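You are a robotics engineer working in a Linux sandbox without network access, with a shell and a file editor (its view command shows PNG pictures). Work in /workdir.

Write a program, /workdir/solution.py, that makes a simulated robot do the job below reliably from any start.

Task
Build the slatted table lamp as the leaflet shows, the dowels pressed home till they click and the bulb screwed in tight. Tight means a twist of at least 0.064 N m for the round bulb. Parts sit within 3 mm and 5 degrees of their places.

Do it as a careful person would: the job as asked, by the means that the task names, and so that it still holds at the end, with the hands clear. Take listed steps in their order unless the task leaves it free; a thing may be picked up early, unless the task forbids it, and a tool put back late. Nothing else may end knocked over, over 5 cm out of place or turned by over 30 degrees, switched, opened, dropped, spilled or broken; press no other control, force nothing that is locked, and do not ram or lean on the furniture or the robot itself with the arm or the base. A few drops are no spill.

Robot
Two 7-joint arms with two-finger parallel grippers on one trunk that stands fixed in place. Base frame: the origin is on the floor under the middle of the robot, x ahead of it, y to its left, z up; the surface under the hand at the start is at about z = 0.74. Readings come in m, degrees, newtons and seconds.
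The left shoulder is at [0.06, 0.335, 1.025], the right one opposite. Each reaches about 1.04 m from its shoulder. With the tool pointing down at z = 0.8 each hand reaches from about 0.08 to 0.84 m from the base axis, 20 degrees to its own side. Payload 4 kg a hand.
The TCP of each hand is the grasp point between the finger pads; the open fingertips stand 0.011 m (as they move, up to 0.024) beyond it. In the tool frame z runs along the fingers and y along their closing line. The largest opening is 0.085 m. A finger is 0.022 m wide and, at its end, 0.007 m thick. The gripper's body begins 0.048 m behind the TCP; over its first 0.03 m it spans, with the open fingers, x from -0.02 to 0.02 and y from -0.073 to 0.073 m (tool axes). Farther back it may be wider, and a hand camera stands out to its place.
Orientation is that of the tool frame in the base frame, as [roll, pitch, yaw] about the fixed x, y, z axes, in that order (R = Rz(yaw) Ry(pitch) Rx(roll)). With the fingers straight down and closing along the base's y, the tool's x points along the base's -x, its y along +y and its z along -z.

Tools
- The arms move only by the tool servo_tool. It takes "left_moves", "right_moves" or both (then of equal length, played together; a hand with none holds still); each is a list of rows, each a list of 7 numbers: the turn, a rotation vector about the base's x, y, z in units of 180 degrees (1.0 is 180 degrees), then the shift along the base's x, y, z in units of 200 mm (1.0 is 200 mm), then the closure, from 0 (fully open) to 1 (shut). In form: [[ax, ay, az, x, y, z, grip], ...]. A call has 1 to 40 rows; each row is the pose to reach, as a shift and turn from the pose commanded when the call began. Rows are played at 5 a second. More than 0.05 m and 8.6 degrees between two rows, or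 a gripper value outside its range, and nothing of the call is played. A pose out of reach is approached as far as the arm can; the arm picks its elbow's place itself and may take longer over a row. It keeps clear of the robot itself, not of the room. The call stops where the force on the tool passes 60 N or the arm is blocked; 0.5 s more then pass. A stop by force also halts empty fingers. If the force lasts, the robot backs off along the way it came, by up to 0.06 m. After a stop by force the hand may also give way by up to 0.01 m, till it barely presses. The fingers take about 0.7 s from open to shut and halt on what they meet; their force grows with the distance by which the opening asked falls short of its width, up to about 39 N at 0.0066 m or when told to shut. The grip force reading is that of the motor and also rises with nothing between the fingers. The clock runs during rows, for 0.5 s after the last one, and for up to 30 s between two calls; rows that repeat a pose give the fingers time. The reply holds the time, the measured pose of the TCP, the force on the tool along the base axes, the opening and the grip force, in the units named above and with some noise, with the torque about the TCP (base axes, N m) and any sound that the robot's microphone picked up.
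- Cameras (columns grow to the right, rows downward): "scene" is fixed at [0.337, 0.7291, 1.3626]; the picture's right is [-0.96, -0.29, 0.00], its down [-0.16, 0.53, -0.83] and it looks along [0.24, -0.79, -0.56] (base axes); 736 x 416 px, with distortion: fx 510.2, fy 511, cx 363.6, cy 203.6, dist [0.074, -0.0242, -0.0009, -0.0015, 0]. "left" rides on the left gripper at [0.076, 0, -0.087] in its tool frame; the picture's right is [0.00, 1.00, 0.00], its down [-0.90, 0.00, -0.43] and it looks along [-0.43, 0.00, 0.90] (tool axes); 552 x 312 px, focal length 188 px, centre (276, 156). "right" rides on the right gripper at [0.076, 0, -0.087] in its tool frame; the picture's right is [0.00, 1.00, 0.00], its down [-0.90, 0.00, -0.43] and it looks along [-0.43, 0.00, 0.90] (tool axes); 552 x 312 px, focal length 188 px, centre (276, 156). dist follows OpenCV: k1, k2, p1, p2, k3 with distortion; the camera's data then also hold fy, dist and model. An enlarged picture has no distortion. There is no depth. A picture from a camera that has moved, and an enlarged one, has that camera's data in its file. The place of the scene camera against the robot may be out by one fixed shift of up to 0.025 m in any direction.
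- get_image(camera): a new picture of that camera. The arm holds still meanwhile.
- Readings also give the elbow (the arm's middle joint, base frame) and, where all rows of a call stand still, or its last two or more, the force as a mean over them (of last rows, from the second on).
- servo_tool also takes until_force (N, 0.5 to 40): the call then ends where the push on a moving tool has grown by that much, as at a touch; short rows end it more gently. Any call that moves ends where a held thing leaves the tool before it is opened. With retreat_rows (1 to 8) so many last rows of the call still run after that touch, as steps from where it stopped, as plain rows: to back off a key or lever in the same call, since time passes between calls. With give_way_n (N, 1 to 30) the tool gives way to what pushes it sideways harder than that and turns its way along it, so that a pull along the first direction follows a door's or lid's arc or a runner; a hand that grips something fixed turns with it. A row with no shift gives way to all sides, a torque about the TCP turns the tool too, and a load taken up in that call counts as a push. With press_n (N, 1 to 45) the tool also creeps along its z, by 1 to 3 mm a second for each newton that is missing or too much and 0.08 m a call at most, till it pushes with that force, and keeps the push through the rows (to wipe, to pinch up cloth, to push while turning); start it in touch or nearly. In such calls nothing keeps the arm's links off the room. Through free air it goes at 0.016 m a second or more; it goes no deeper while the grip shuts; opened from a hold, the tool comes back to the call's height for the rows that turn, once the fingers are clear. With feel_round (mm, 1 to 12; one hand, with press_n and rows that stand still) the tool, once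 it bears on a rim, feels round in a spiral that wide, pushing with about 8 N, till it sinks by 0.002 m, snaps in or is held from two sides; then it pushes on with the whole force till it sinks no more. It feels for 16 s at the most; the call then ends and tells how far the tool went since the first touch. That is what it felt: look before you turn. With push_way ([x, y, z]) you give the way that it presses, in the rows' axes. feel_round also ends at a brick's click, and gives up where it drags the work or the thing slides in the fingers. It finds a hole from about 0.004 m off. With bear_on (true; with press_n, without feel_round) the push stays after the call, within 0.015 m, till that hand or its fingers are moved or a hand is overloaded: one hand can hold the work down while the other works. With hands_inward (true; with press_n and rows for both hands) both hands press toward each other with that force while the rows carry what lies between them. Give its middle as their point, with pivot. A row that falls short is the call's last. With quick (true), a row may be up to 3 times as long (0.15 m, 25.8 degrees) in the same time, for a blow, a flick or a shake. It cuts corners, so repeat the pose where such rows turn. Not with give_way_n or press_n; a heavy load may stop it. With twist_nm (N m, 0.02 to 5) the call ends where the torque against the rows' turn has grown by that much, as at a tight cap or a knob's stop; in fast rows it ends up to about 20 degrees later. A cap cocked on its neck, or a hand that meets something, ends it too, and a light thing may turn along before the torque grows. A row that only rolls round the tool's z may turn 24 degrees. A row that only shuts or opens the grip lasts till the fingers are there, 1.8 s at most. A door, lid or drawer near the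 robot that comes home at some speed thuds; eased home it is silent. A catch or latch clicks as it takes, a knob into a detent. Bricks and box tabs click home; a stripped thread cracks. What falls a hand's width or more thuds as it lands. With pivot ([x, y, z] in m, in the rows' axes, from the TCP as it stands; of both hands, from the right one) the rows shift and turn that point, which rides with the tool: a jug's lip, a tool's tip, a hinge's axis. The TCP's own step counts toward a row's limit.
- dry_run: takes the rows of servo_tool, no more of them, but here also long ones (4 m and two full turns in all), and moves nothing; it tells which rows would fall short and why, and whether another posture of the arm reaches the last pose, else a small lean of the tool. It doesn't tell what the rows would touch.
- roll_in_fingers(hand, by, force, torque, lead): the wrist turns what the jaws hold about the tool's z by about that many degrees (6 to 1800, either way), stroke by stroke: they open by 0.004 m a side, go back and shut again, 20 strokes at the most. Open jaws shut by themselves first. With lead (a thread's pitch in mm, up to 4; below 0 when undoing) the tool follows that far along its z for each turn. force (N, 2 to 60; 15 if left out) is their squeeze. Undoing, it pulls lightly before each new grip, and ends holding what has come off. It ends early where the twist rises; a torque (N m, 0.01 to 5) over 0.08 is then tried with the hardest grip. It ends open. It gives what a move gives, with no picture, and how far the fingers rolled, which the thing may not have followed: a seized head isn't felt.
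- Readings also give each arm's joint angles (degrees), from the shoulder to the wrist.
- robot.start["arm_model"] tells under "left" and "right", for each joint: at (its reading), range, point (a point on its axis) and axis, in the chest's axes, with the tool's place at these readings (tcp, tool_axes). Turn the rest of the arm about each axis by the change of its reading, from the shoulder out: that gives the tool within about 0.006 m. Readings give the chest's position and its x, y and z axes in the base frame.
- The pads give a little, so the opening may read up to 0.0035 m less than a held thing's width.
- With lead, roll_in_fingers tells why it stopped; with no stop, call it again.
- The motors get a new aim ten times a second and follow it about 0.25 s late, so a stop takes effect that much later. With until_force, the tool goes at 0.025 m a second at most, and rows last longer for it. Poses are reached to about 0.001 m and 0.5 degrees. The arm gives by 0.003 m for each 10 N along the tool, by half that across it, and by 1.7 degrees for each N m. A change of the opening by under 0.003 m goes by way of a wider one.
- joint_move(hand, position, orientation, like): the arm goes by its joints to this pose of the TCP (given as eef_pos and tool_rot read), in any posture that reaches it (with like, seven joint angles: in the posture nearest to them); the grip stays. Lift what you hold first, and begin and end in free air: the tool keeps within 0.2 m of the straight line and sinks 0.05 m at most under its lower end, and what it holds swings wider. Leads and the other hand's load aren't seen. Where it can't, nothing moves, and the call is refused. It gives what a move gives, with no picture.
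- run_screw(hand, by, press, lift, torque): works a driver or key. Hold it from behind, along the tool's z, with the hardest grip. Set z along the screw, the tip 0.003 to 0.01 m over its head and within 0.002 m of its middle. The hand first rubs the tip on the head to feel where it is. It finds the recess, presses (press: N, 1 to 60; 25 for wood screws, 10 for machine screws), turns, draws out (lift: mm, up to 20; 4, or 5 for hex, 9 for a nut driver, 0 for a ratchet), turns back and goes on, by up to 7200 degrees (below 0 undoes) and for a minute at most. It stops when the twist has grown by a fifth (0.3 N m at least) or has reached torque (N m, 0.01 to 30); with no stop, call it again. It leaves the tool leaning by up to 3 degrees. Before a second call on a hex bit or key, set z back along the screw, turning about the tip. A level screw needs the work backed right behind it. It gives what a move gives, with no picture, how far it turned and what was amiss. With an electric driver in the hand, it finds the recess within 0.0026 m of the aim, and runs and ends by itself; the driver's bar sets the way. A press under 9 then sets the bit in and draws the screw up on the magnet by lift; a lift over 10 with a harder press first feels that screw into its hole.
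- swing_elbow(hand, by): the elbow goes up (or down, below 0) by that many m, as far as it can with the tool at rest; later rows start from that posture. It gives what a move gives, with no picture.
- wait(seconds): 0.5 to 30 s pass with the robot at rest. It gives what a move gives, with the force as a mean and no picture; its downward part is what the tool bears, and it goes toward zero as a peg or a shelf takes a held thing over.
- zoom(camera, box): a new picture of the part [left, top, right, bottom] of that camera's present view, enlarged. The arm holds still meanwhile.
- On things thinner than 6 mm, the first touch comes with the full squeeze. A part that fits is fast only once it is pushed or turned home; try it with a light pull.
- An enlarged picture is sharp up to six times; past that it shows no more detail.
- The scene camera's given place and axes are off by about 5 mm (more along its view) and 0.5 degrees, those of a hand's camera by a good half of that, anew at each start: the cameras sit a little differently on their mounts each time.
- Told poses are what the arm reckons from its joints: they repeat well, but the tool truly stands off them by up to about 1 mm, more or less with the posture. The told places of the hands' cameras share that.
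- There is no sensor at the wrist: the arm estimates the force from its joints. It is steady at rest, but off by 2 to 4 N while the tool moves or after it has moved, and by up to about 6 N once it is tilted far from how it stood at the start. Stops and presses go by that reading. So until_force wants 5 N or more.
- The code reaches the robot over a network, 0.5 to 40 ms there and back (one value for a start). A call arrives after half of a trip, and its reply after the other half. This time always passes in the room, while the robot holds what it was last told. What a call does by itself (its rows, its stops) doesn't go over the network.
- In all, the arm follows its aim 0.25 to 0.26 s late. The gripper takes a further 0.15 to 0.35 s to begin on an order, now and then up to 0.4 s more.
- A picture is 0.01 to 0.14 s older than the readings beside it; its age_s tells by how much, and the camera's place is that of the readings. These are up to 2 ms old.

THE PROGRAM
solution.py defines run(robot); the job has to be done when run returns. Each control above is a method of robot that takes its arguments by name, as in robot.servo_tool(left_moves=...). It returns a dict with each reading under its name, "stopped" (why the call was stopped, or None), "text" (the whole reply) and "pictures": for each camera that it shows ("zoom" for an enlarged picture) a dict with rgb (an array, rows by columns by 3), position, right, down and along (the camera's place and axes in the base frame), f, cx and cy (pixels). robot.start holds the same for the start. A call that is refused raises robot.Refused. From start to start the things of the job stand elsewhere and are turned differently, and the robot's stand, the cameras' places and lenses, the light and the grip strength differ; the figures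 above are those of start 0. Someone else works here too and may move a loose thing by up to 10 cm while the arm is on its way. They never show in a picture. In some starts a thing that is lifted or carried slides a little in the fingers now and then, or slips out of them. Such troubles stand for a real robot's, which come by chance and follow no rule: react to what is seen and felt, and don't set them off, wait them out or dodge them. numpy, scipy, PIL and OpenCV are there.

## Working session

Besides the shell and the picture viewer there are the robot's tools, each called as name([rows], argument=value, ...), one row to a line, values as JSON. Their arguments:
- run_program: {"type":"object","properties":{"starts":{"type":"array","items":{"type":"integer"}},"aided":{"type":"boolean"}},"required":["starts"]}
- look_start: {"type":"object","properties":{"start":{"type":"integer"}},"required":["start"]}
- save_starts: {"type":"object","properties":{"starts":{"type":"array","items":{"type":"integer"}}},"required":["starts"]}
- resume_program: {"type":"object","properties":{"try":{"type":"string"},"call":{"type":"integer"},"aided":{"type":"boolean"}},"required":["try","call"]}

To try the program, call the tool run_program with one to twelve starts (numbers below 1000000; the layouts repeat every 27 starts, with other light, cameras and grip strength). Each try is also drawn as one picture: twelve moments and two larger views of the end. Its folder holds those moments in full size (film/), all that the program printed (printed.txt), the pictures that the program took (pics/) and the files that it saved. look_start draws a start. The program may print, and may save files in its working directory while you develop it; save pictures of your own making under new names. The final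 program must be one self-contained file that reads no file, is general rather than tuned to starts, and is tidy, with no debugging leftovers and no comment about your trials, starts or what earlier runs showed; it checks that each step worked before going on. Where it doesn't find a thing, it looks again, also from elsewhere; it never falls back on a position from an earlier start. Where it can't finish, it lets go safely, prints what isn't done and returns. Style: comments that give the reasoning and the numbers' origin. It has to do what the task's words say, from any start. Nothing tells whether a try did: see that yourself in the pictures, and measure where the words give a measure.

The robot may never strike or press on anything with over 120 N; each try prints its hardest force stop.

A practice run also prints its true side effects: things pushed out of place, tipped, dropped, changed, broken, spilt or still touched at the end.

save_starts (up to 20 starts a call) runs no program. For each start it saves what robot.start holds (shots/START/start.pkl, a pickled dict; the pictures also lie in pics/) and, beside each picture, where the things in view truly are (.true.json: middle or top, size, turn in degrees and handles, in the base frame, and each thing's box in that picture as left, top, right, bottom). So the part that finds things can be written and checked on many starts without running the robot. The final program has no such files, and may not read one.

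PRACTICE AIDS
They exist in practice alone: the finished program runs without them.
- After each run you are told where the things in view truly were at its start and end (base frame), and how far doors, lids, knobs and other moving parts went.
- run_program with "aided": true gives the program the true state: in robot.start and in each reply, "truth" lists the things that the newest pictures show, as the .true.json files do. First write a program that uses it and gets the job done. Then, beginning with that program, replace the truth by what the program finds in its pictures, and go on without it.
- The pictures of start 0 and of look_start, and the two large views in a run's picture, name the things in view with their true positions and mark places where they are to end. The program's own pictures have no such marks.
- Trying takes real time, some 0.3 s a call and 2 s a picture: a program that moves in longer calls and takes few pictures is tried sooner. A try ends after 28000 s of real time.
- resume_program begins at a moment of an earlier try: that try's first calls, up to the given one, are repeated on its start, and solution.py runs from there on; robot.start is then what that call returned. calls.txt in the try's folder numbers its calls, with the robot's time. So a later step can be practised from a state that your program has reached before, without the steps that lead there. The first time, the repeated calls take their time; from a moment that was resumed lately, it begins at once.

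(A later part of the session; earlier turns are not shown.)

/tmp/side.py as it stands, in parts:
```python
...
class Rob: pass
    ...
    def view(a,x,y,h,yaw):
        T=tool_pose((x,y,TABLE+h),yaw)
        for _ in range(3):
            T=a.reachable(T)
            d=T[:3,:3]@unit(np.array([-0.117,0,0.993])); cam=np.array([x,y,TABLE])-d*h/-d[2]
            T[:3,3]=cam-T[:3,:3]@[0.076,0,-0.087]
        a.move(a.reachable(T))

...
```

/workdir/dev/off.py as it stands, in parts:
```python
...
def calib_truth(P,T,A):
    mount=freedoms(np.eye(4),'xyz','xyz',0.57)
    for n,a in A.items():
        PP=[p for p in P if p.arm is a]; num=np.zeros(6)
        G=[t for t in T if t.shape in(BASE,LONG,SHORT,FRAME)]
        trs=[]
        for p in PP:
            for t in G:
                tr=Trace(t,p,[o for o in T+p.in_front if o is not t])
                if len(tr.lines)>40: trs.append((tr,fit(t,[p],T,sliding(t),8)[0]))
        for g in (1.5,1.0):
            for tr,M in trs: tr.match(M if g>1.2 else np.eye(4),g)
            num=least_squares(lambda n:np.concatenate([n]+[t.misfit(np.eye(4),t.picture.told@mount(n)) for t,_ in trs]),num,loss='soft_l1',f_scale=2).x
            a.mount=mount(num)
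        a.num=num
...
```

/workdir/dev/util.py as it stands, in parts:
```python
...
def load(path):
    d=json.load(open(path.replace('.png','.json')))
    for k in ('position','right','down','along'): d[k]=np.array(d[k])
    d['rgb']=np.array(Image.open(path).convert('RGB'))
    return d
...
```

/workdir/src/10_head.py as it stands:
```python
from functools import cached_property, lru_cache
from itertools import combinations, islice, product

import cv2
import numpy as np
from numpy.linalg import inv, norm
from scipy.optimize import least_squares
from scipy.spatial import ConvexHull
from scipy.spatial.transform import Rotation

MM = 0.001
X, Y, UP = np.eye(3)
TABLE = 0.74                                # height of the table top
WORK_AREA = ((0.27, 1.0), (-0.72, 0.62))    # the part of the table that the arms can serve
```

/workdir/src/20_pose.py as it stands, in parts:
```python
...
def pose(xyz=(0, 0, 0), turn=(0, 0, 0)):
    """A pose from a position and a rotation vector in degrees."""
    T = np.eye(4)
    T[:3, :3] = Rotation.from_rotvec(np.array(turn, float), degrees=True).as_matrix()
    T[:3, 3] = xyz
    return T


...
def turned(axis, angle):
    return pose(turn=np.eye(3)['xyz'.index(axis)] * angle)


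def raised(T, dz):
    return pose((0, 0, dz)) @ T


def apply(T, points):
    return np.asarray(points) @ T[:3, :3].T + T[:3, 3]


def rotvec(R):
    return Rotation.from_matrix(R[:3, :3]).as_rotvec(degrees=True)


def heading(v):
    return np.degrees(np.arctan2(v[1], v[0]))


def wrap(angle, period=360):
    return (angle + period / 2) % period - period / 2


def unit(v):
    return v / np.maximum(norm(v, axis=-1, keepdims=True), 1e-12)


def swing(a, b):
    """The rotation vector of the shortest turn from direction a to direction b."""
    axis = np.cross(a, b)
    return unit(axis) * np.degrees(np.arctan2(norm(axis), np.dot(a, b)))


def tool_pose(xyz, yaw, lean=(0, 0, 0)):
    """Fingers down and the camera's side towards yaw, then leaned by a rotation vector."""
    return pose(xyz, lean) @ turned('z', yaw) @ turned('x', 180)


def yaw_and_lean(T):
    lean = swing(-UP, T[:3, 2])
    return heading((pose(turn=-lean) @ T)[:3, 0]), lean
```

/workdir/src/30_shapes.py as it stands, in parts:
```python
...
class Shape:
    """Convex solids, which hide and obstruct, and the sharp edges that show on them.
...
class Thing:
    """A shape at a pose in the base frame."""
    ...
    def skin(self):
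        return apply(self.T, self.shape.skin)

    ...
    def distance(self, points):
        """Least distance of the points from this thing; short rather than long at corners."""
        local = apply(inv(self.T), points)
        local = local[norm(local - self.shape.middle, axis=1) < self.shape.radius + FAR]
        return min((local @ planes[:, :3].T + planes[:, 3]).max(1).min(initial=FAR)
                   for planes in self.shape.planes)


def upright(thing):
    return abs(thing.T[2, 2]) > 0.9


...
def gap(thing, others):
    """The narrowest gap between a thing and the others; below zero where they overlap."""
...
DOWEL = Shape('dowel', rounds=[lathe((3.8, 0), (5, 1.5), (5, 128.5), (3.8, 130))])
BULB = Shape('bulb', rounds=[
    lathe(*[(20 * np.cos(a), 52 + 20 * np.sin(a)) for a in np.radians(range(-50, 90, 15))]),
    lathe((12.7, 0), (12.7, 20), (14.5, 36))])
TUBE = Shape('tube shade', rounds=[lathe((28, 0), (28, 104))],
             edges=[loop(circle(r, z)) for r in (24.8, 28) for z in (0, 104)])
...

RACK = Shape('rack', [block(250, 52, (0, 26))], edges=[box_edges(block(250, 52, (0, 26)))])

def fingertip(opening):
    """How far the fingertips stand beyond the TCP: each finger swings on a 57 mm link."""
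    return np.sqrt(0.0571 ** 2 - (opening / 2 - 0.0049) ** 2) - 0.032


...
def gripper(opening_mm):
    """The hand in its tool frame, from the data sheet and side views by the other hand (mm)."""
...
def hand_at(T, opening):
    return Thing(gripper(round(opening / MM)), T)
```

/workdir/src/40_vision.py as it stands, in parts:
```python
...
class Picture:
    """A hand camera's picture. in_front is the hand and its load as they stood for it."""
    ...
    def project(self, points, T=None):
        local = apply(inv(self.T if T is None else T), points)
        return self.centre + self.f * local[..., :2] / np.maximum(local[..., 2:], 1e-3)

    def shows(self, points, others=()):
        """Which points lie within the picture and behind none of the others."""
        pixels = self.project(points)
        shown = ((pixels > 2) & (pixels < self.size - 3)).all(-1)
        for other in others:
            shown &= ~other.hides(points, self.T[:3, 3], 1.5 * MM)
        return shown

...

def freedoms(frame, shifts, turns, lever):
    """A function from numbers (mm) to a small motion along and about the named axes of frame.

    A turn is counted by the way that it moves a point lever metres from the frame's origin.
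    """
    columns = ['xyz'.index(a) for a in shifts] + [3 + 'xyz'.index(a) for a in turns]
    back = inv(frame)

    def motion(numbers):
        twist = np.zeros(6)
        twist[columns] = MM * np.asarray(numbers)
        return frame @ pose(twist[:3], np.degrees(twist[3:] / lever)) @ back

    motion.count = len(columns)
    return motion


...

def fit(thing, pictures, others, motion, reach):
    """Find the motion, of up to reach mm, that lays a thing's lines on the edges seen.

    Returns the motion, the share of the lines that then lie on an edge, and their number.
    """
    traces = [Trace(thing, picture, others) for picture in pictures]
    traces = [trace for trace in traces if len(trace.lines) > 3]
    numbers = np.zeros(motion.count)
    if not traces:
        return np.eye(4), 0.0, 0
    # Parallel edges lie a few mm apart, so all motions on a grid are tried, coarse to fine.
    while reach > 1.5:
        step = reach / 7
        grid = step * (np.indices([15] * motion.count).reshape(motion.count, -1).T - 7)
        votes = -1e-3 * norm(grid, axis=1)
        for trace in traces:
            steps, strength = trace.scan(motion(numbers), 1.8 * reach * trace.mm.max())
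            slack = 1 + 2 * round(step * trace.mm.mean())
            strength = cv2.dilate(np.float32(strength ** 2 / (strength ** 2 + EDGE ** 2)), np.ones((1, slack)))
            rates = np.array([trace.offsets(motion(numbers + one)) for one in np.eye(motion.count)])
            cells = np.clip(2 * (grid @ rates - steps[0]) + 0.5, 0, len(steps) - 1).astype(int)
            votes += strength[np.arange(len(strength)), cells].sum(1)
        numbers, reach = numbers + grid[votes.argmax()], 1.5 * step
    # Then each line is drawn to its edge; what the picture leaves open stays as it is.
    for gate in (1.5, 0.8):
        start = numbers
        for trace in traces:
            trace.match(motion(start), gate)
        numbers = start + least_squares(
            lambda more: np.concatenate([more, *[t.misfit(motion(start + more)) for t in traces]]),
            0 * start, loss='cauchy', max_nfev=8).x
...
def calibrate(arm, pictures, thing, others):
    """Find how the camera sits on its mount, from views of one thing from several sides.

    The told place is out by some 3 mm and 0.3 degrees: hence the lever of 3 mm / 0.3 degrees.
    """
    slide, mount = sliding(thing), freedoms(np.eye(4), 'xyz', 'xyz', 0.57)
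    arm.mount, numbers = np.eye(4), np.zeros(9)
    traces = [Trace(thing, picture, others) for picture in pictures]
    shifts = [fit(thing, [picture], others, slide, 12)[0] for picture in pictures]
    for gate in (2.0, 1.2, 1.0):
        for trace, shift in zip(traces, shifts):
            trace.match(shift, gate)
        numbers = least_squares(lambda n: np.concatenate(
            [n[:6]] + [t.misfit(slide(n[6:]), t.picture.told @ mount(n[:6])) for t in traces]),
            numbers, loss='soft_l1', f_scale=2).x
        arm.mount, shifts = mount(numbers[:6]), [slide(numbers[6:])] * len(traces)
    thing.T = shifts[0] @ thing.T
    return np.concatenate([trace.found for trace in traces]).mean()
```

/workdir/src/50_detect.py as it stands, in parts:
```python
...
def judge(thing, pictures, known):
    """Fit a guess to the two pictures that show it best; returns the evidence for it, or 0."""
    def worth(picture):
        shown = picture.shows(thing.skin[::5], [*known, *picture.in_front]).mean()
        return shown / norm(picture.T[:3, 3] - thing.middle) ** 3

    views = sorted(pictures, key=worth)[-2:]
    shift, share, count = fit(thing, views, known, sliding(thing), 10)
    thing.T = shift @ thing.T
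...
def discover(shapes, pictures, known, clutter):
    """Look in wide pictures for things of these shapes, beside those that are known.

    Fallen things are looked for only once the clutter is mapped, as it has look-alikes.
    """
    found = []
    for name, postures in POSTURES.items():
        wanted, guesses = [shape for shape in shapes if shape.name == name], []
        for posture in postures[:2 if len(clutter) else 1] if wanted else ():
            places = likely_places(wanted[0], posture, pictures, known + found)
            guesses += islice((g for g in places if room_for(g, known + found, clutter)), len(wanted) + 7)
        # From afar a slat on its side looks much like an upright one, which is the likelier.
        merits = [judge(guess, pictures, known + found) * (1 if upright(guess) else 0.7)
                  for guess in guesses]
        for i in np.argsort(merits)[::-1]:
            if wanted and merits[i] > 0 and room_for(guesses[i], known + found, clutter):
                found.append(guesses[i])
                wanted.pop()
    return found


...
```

View /tmp/m.png

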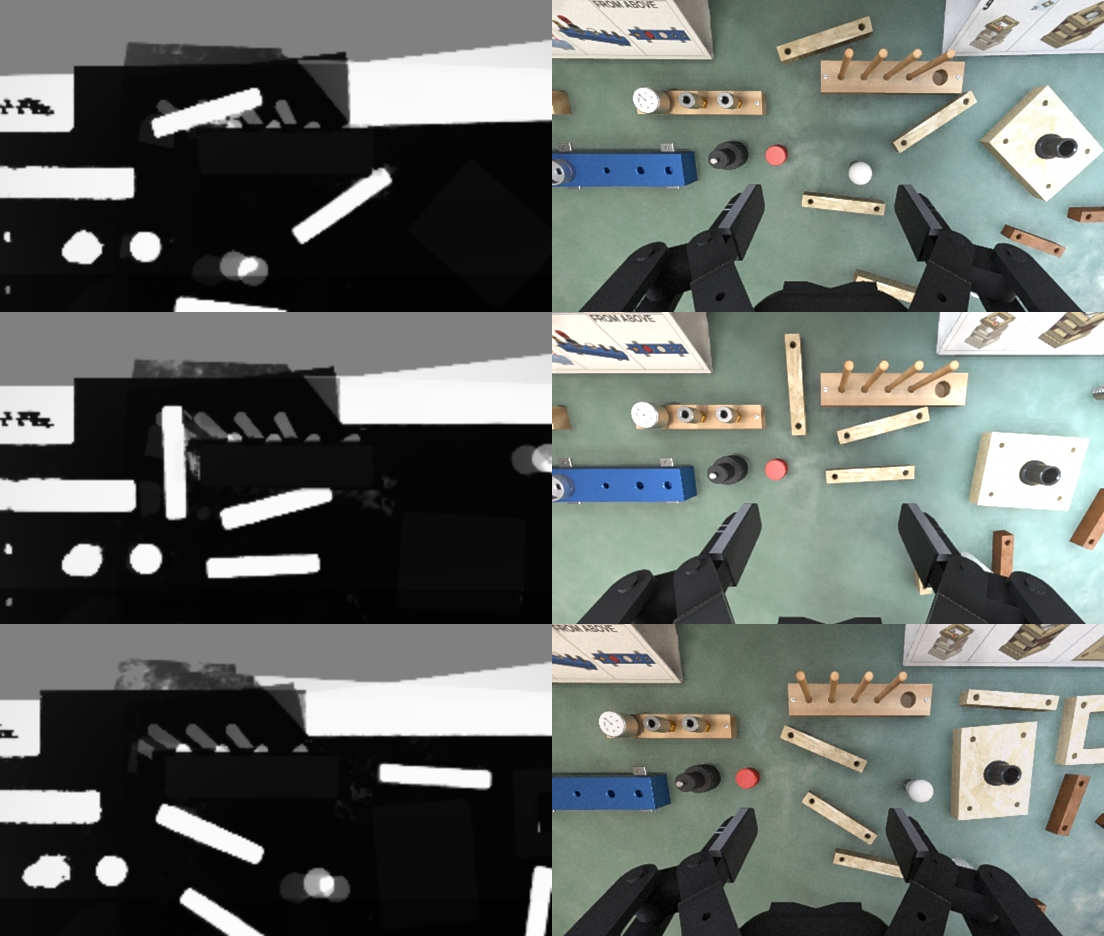

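```bash
cd /workdir; python3 - <<'E'
s=open('src/50_detect.py').read()
s=s.replace("len(wanted) + 7)","4 * len(wanted) + 6)")
s=s.replace('''    def worth(picture):
        shown = picture.shows(thing.skin[::5], [*known, *picture.in_front]).mean()
        return shown / norm(picture.T[:3, 3] - thing.middle) ** 3

    views = sorted(pictures, key=worth)[-2:]
''','''    shown = {p: p.shows(thing.skin[::5], [*known, *p.in_front]).mean() for p in pictures}
    if max(shown.values()) < 0.5:
        return 0
    views = sorted(pictures, key=lambda p: shown[p] / norm(p.T[:3, 3] - thing.middle) ** 3)[-2:]
''')
open('src/50_detect.py','w').write(s)

s=open('src/40_vision.py').read()
a=s.index("def freedoms"); b=s.index("def fit(")
s=s[:a]+'''def freedoms(frame, names, lever):
    """A function from numbers (mm) to a small motion along (xyz) and about (XYZ) frame's axes.

    A turn is counted by the way that it moves a point lever metres from the frame's origin.
    """
    columns, back = ['xyzXYZ'.index(name) for name in names], inv(frame)

    def motion(numbers):
        twist = np.zeros(6)
        twist[columns] = MM * np.asarray(numbers)
        return frame @ pose(twist[:3], np.degrees(twist[3:] / lever)) @ back

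    motion.count = len(columns)
    return motion


def sliding(thing):
    """What a thing on the table can do. Turning a round one about its axis changes nothing."""
    on_end = thing.shape in ROUND and upright(thing)
    return freedoms(pose(thing.middle), 'xy' if on_end else 'xyZ', thing.shape.radius)


'''+s[b:]
s=s.replace("freedoms(np.eye(4), 'xyz', 'xyz', 0.57)","freedoms(np.eye(4), 'xyzXYZ', 0.57)")
s=s.replace("""    # Parallel edges lie a few mm apart, so all motions on a grid are tried, coarse to fine.
""","""    # Parallel edges lie a few mm apart, so a whole grid of the first three freedoms is tried.
    searched = np.eye(motion.count)[:3]
""")
s=s.replace("grid = step * (np.indices([15] * motion.count).reshape(motion.count, -1).T - 7)","grid = step * (np.indices([15] * len(searched)).reshape(len(searched), -1).T - 7)")
s=s.replace("for one in np.eye(motion.count)])","for one in searched])").replace("numbers + grid[votes.argmax()], 1.5","numbers + grid[votes.argmax()] @ searched, 1.5")
open('src/40_vision.py','w').write(s)
s=open('src/30_shapes.py').read()
s=s.replace("RACK = Shape(","ROUND = (DOWEL, BULB, TUBE)\nRACK = Shape(")
open('src/30_shapes.py','w').write(s)
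s=open('src/20_pose.py').read()
a=s.index("def yaw_and_lean")
s=s[:a]+'''def tool_yaw(T):
    """The yaw that tool_pose was given; also for an array of poses."""
    return np.degrees(np.arctan2(T[..., 1, 0] + T[..., 0, 1], T[..., 0, 0] - T[..., 1, 1]))


def tool_lean(T):
    return swing(-UP, T[:3, 2])


def backed(T, distance):
    """A tool pose drawn back along the fingers."""
    return T @ pose((0, 0, -distance))


'''
s=s.replace("np.arctan2(v[1], v[0])","np.arctan2(v[..., 1], v[..., 0])")
open('src/20_pose.py','w').write(s)
s=open('dev/off.py').read()
s=s.replace("freedoms(np.eye(4),'xyz','xyz',0.57)","freedoms(np.eye(4),'xyzXYZ',0.57)")
open('dev/off.py','w').write(s)
E
cat > src/60_arm.py <<'E'
# ---------------------------------------------------------------- one arm

WRIST = 0.3095      # from the wrist's centre to the TCP, by the arm model
REACH = 0.72        # from shoulder to wrist; the arm is straight at 0.735
SAFE = TABLE + 0.16     # 20 mm over the dowels' tips, the highest point of the work
TOUCH = 6           # N; the force estimate wanders by up to 4 N on the move
WIDE = 0.085        # the largest opening


class Trouble(Exception):
    """Something went otherwise than planned; a new look and a new try may mend it."""


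class Arm:
    """An arm with its gripper and camera. load is the thing held, grasp its pose in the hand."""

    def __init__(self, robot, readings, name):
        self.robot, self.readings, self.name = robot, readings, name
        self.side = 1 if name == 'left' else -1
        self.shoulder = np.array([0.06, self.side * 0.335, 1.025])
        self.closure, self.heard = 0.0, ''
        self.load = self.grasp = self.width = None
        self.mount = np.eye(4)
        self.first = Picture(readings['pictures'][name], self, [])
        self.lens = inv(self.T) @ self.first.told

    @property
    def T(self):
        T = pose(self.readings[self.name + '_eef_pos'])
        T[:3, :3] = Rotation.from_euler('xyz', self.readings[self.name + '_tool_rot'], True).as_matrix()
        return T

    @property
    def opening(self):
        return np.clip(self.readings[self.name + '_grip_width'], 0, WIDE)

    def call(self, tool, **arguments):
        """Use one of the robot's tools, and keep track of the load and of what was heard."""
        reply = getattr(self.robot, tool)(**arguments)
        self.readings.update(reply)
        self.heard += ''.join(line for line in reply['text'].splitlines() if line.startswith('heard'))
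        if self.load:
            self.load.T = self.T @ self.grasp
            if self.opening < self.width - 5 * MM:
                raise Trouble(f'the {self.load.name} slipped out of the fingers')
        return reply

    # Reach

    def wrist(self, T):
        return T[..., :3, 3] - WRIST * T[..., :3, 2] - self.shoulder

    def easy_yaw(self, T):
        """The tool's yaw at which the last joint is at zero; the elbow's swing adds 20 degrees."""
        return heading(self.wrist(T)) - 20 * self.side

    def strain(self, T, rise, most_lean):
        """How awkward an array of tool poses is; infinite where the arm can't rise from one."""
        wrist = self.wrist(T)
        reach = np.maximum(norm(wrist, axis=-1), norm(wrist + rise * UP, axis=-1))
        twist = np.abs(wrap(tool_yaw(T) - self.easy_yaw(T)))
        lean = np.degrees(np.arccos(np.clip(-T[..., 2, 2], -1, 1)))
        across = 0.335 - self.side * T[..., 1, 3]
        # The last joint ends at 175 degrees; the trunk and the parked arm need room too.
        possible = (reach < REACH) & (twist < 140) & (lean < most_lean) & (wrist[..., 0] > 0.15) & (across < 0.56)
        cost = (lean / 20) ** 2 + (twist / 170) ** 2 + (np.maximum(reach - 0.66, 0) / 0.08) ** 2
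        return np.where(possible, cost + np.abs(across), np.inf)

    def lifted(self, T, height):
        """T, raised till hand and load clear a height, and leaned as far as the reach demands."""
        body = hand_at(np.eye(4), self.opening).corners
        if self.load:
            body = np.vstack([body, apply(self.grasp, self.load.shape.corners)])
        for _ in range(120):
            T = raised(T, max(0, height - apply(T, body)[:, 2].min()))
            if norm(self.wrist(T)) < REACH:
                break
            T = pose(T[:3, 3], 0.5 * unit(np.cross(T[:3, 2], self.wrist(T)))) @ pose(-T[:3, 3]) @ T
        return T

    # Motion

    def play(self, poses, **options):
        """Send poses as rows, the last one thrice so that the arm settles. Tells why it stopped."""
        poses, start = [*poses, poses[-1], poses[-1]], self.T
        while poses:
            some, poses = poses[:40], poses[40:]
            rows = [[*rotvec(T @ inv(start)) / 180, *(T - start)[:3, 3] / 0.2, self.closure] for T in some]
            stopped = self.call('servo_tool', **{self.name + '_moves': np.array(rows).tolist()}, **options)['stopped']
            if stopped:
                return stopped
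            start = some[-1]
        return None

    def glide(self, goal, turn=None, height=None):
        """Go in free air, gently at both ends; turn is the change of yaw if not the shortest."""
        start = self.T
        way, lean = (goal - start)[:3, 3], tool_lean(goal) - tool_lean(start)
        turn = wrap(tool_yaw(goal) - tool_yaw(start)) if turn is None else turn
        # The middle rows are 1.5 times the mean, and must keep under 0.05 m and 8.6 degrees.
        effort = max(norm(way) / 0.042, (abs(turn) + norm(lean)) / 7.5)
        if effort < 0.008:
            return
        steps = np.linspace(0, 1, int(1.5 * effort) + 3)[1:]
        poses = [tool_pose(start[:3, 3] + s * way, tool_yaw(start) + s * turn, tool_lean(start) + s * lean)
                 for s in steps * steps * (3 - 2 * steps)]
        if self.play(poses if height is None else [self.lifted(T, height) for T in poses]):
            raise Trouble(f'the {self.name} arm was stopped on its way')

    def settle(self, goal):
        """Glide to a pose, take out the millimetre that the arm leaves, and check that it is there."""
        self.glide(goal)
        self.glide(goal)
        if norm((self.T - goal)[:3, 3]) > 3 * MM or norm(rotvec(self.T @ inv(goal))) > 2:
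            raise Trouble(f'the {self.name} arm fell short of a pose')

    def feel(self, goal, force=TOUCH, step=5 * MM):
        """Go slowly in a straight line; tells whether the hand got there without a touch."""
        start = self.T
        way, turn = (goal - start)[:3, 3], rotvec(goal @ inv(start))
        steps = np.linspace(0, 1, int(max(norm(way) / step, norm(turn) / 3)) + 2)[1:]
        return not self.play([pose(start[:3, 3] + s * way, s * turn) @ pose(-start[:3, 3]) @ start
                              for s in steps], until_force=force)

    def travel(self, goal, height=SAFE):
        """Rise to clear a height, and cross over to above goal, turning the way that the wrist can."""
        start, end = self.lifted(self.T, height), self.lifted(goal, height)
        self.glide(start)
        # A load swings wide as it turns, so it crosses well in front of the leaflet.
        front = 0.66 if self.load and norm((end - start)[:2, 3]) > 0.1 else np.inf
        near_start, near_end = (pose(X * min(0, front - T[0, 3])) @ T for T in (start, end))
        self.glide(near_start)
        about = self.easy_yaw(self.T) - self.side * self.readings[self.name + '_joint angles'][6]
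        now = about + wrap(tool_yaw(self.T) - about)
        then = self.easy_yaw(end) + wrap(tool_yaw(end) - self.easy_yaw(end))
        self.glide(near_end, then - now, height)
        self.glide(end)

    def park(self):
        self.travel(tool_pose((0.36, self.side * 0.48, 1.05), 0))

    def fingers(self, opening):
        """Set the opening; 0 is the full grip."""
        self.closure = 1 - min(opening, WIDE) / WIDE
        self.play([self.T])

    def let_go(self):
        """Open by 3.5 mm a side: enough to come free, and little enough for the room at hand."""
        self.load = None
        self.fingers(self.width + 7 * MM)

    # Camera

    def photo(self, points=None):
        """A wide picture, or one enlarged (six times at most) to show the points and 12 mm more."""
        if points is None:
            data = self.call('get_image', camera=self.name)['pictures'][self.name]
        else:
            size = self.first.size
            points = np.vstack([points + 12 * MM * side for side in (X, -X, Y, -Y)])
            pixels = self.first.project(points, self.T @ self.lens @ self.mount).clip(0, size)
            low, high = pixels.min(0), pixels.max(0)
            half = size * max(*(high - low) / size, 1 / 6) / 2
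            middle = np.clip((low + high) / 2, half, size - half)
            data = self.call('zoom', camera=self.name, box=np.r_[middle - half, middle + half].tolist())
            data = data['pictures']['zoom']
        held = [Thing(self.load.shape, self.load.T)] if self.load else []
        return Picture(data, self, [hand_at(self.T, self.opening), *held])

    def look_at(self, spot, height, twist=0.0):
        """Hold the camera at a height over the table, with a spot in the clear part of its view."""
        T = tool_pose((*spot[:2], TABLE + height), 0)
        T = tool_pose(T[:3, 3], self.easy_yaw(T) + twist)
        for _ in range(3):
            # Between the picture's top and the fingertips, the middle lies 7 degrees inward.
            sight = T[:3, :3] @ (-0.12, 0, 1)
            T[:3, 3] = (*spot[:2], TABLE) + sight * height / sight[2] - T[:3, :3] @ self.lens[:3, 3]
            T = self.lifted(T, SAFE)
        self.travel(T)


E
cat > src/70_plan.py <<'E'
# ---------------------------------------------------------------- choosing a grasp

PAD = 12 * MM       # how far behind the fingertips the gripped point lies


def slat_grips(offsets):
    return [((side * x, 0, 11), axis, width, cost) for x, cost in offsets for side in {1, -1 if x else 1}
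            for axis, width in ((Y, 24), (UP, 22))]


# Per part: the point gripped (mm), the axis gripped along (None: any across a round part), the
# width (mm) and a cost. A long slat is best held off its middle, or the knuckles meet the shade.
GRIPS = {
    'base': [((0, 0, 48), None, 34, 0)],
    'dowel': [((0, 0, z), None, 10, 0) for z in (19, 111)],
    'bulb': [((0, 0, 48), None, 40, 0)],
    'tube shade': [((0, 0, z), None, 56, 0) for z in (16, 88)],
    'long slat': slat_grips([(42, 0), (54, 0.4), (30, 0.6), (0, 0.8), (68, 1.5)]),
    'short slat': slat_grips([(0, 0), (15, 0.3), (30, 0.6), (48, 1.5)]),
    'frame': [((68 * side, y, 9), X, 28, abs(y) / 40) for side in (-1, 1) for y in (0, -18, 18)]
             + [((x, 48 * side, 9), Y, 28, 1) for side in (-1, 1) for x in (0, -36, 36)],
}

# hand: the tool's pose in the part's frame; held: the part's pose in the hand once gripped.
Grasp = namedtuple('Grasp', 'hand held width cost')
Plan = namedtuple('Plan', 'arm thing grasp spare goal')


def grasps(thing):
    """All ways to take a thing as it rests now."""
    top = thing.corners[:, 2].max()
    for point, axis, width, cost in GRIPS[thing.name]:
        point, width = apply(thing.T, MM * np.array(point)), MM * width
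        if axis is not None:
            closing = thing.T[:3, :3] @ axis
        else:
            closing = np.cross(thing.T[:3, 2], UP)
        if point[2] < top - 0.03 or abs(closing[2]) > 0.5:
            continue
        yaws = range(0, 360, 15) if norm(closing) < 0.5 else heading(closing) + np.array([-90, 90])
        # Leaning sideways gains reach; flat pads then tilt the part square with themselves.
        rolls = (0,) if axis is None else (0, -8, 8, -16, 16)
        fingers = gripper(round(width / MM) + 14).corners * (1, 1, 1), gripper(round(width / MM)).corners
        for yaw, pitch in product(yaws, (0, -10, 10, -20, 20, -35, 35, -45, 45, -55, 55)):
            square = tool_pose(point, yaw) @ turned('y', pitch)
            for roll in rolls:
                T = backed(square @ turned('x', roll), fingertip(width) - PAD)
                lowest = min(apply(T, corners)[:, 2].min() for corners in fingers)
                rise = max(0, TABLE + 3.5 * MM - lowest)
                if rise < PAD:
                    held = pose(apply(inv(raised(T, rise)), point) * (1, 0, 1)) @ inv(square) @ thing.T
                    # The camera sees no farther out than 14 degrees, and should see the part's end.
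                    corners = apply(held, thing.shape.corners) - (0.076, 0, -0.087)
                    blind = thing.name != 'base' and (corners[:, 0] > 0.2 * corners[:, 2]).any()
                    yield Grasp(inv(thing.T) @ raised(T, rise), held, width, cost + abs(roll) / 16 + blind)


def flips(shape):
    """Bulb and base have a right way up; the other parts are the same turned over."""
    over = pose(2 * shape.middle) @ turned('x', 180)
    return [np.eye(4)] if shape.name in ('base', 'bulb') else [np.eye(4), over]


def least_drop(T, width, obstacles, most):
    """How far above T the hand must stay to open clear of the obstacles; None if over most."""
    def free(drop):
        hand = hand_at(raised(T, drop), width + 7 * MM)
        return hand.corners[:, 2].min() > TABLE + 2 * MM and gap(hand, obstacles) > 1 * MM

    if free(0):
        return 0.0
    if most == 0 or not free(most):
        return None
    low, high = 0.0, most
    while high - low > 1.5 * MM:
        middle = (low + high) / 2
        low, high = (low, middle) if free(middle) else (middle, high)
    return high


def plan(arms, thing, goals, others, clutter, spare, rise=0.03, drop=0.0, lean=58):
    """The easiest way to carry a thing to one of the goal poses, or None.

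    The fingers come down spare wider than the thing. At the goal the hand must be able to
    rise by rise, may let go drop too high, and leans by less than lean.
    """
    options = list(grasps(thing))
    if not options:
        return None
    goals = np.array([goal @ flip for goal in goals for flip in flips(thing.shape)])
    picks = thing.T @ np.array([grasp.hand for grasp in options])
    places = goals @ inv(np.array([grasp.held for grasp in options]))[:, None]
    costs = np.array([(arm.strain(picks, 0.03, 58) + [grasp.cost for grasp in options])[:, None]
                      + arm.strain(places, rise, lean) for arm in arms])

    @lru_cache(None)
    def can_pick(i):
        hand = hand_at(picks[i], options[i].width + spare)
        return min(gap(hand, [thing, *others]), hand.distance(clutter)) > spare / 2 - 4 * MM

    tries = 0
    for a, i, j in zip(*np.unravel_index(costs.argsort(axis=None), costs.shape)):
        if costs[a, i, j] == np.inf or tries > 150:
            break
        if can_pick(i):
            tries += 1
            if least_drop(places[i, j], options[i].width, others, drop) is not None:
                return Plan(arms[a], thing, options[i], spare, goals[j])
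    return None


E
sed -i 's/ \* (1, 1, 1), gripper/, gripper/' src/70_plan.py
sed -i '1i from collections import namedtuple' src/10_head.py
```

```text
(no output)
```

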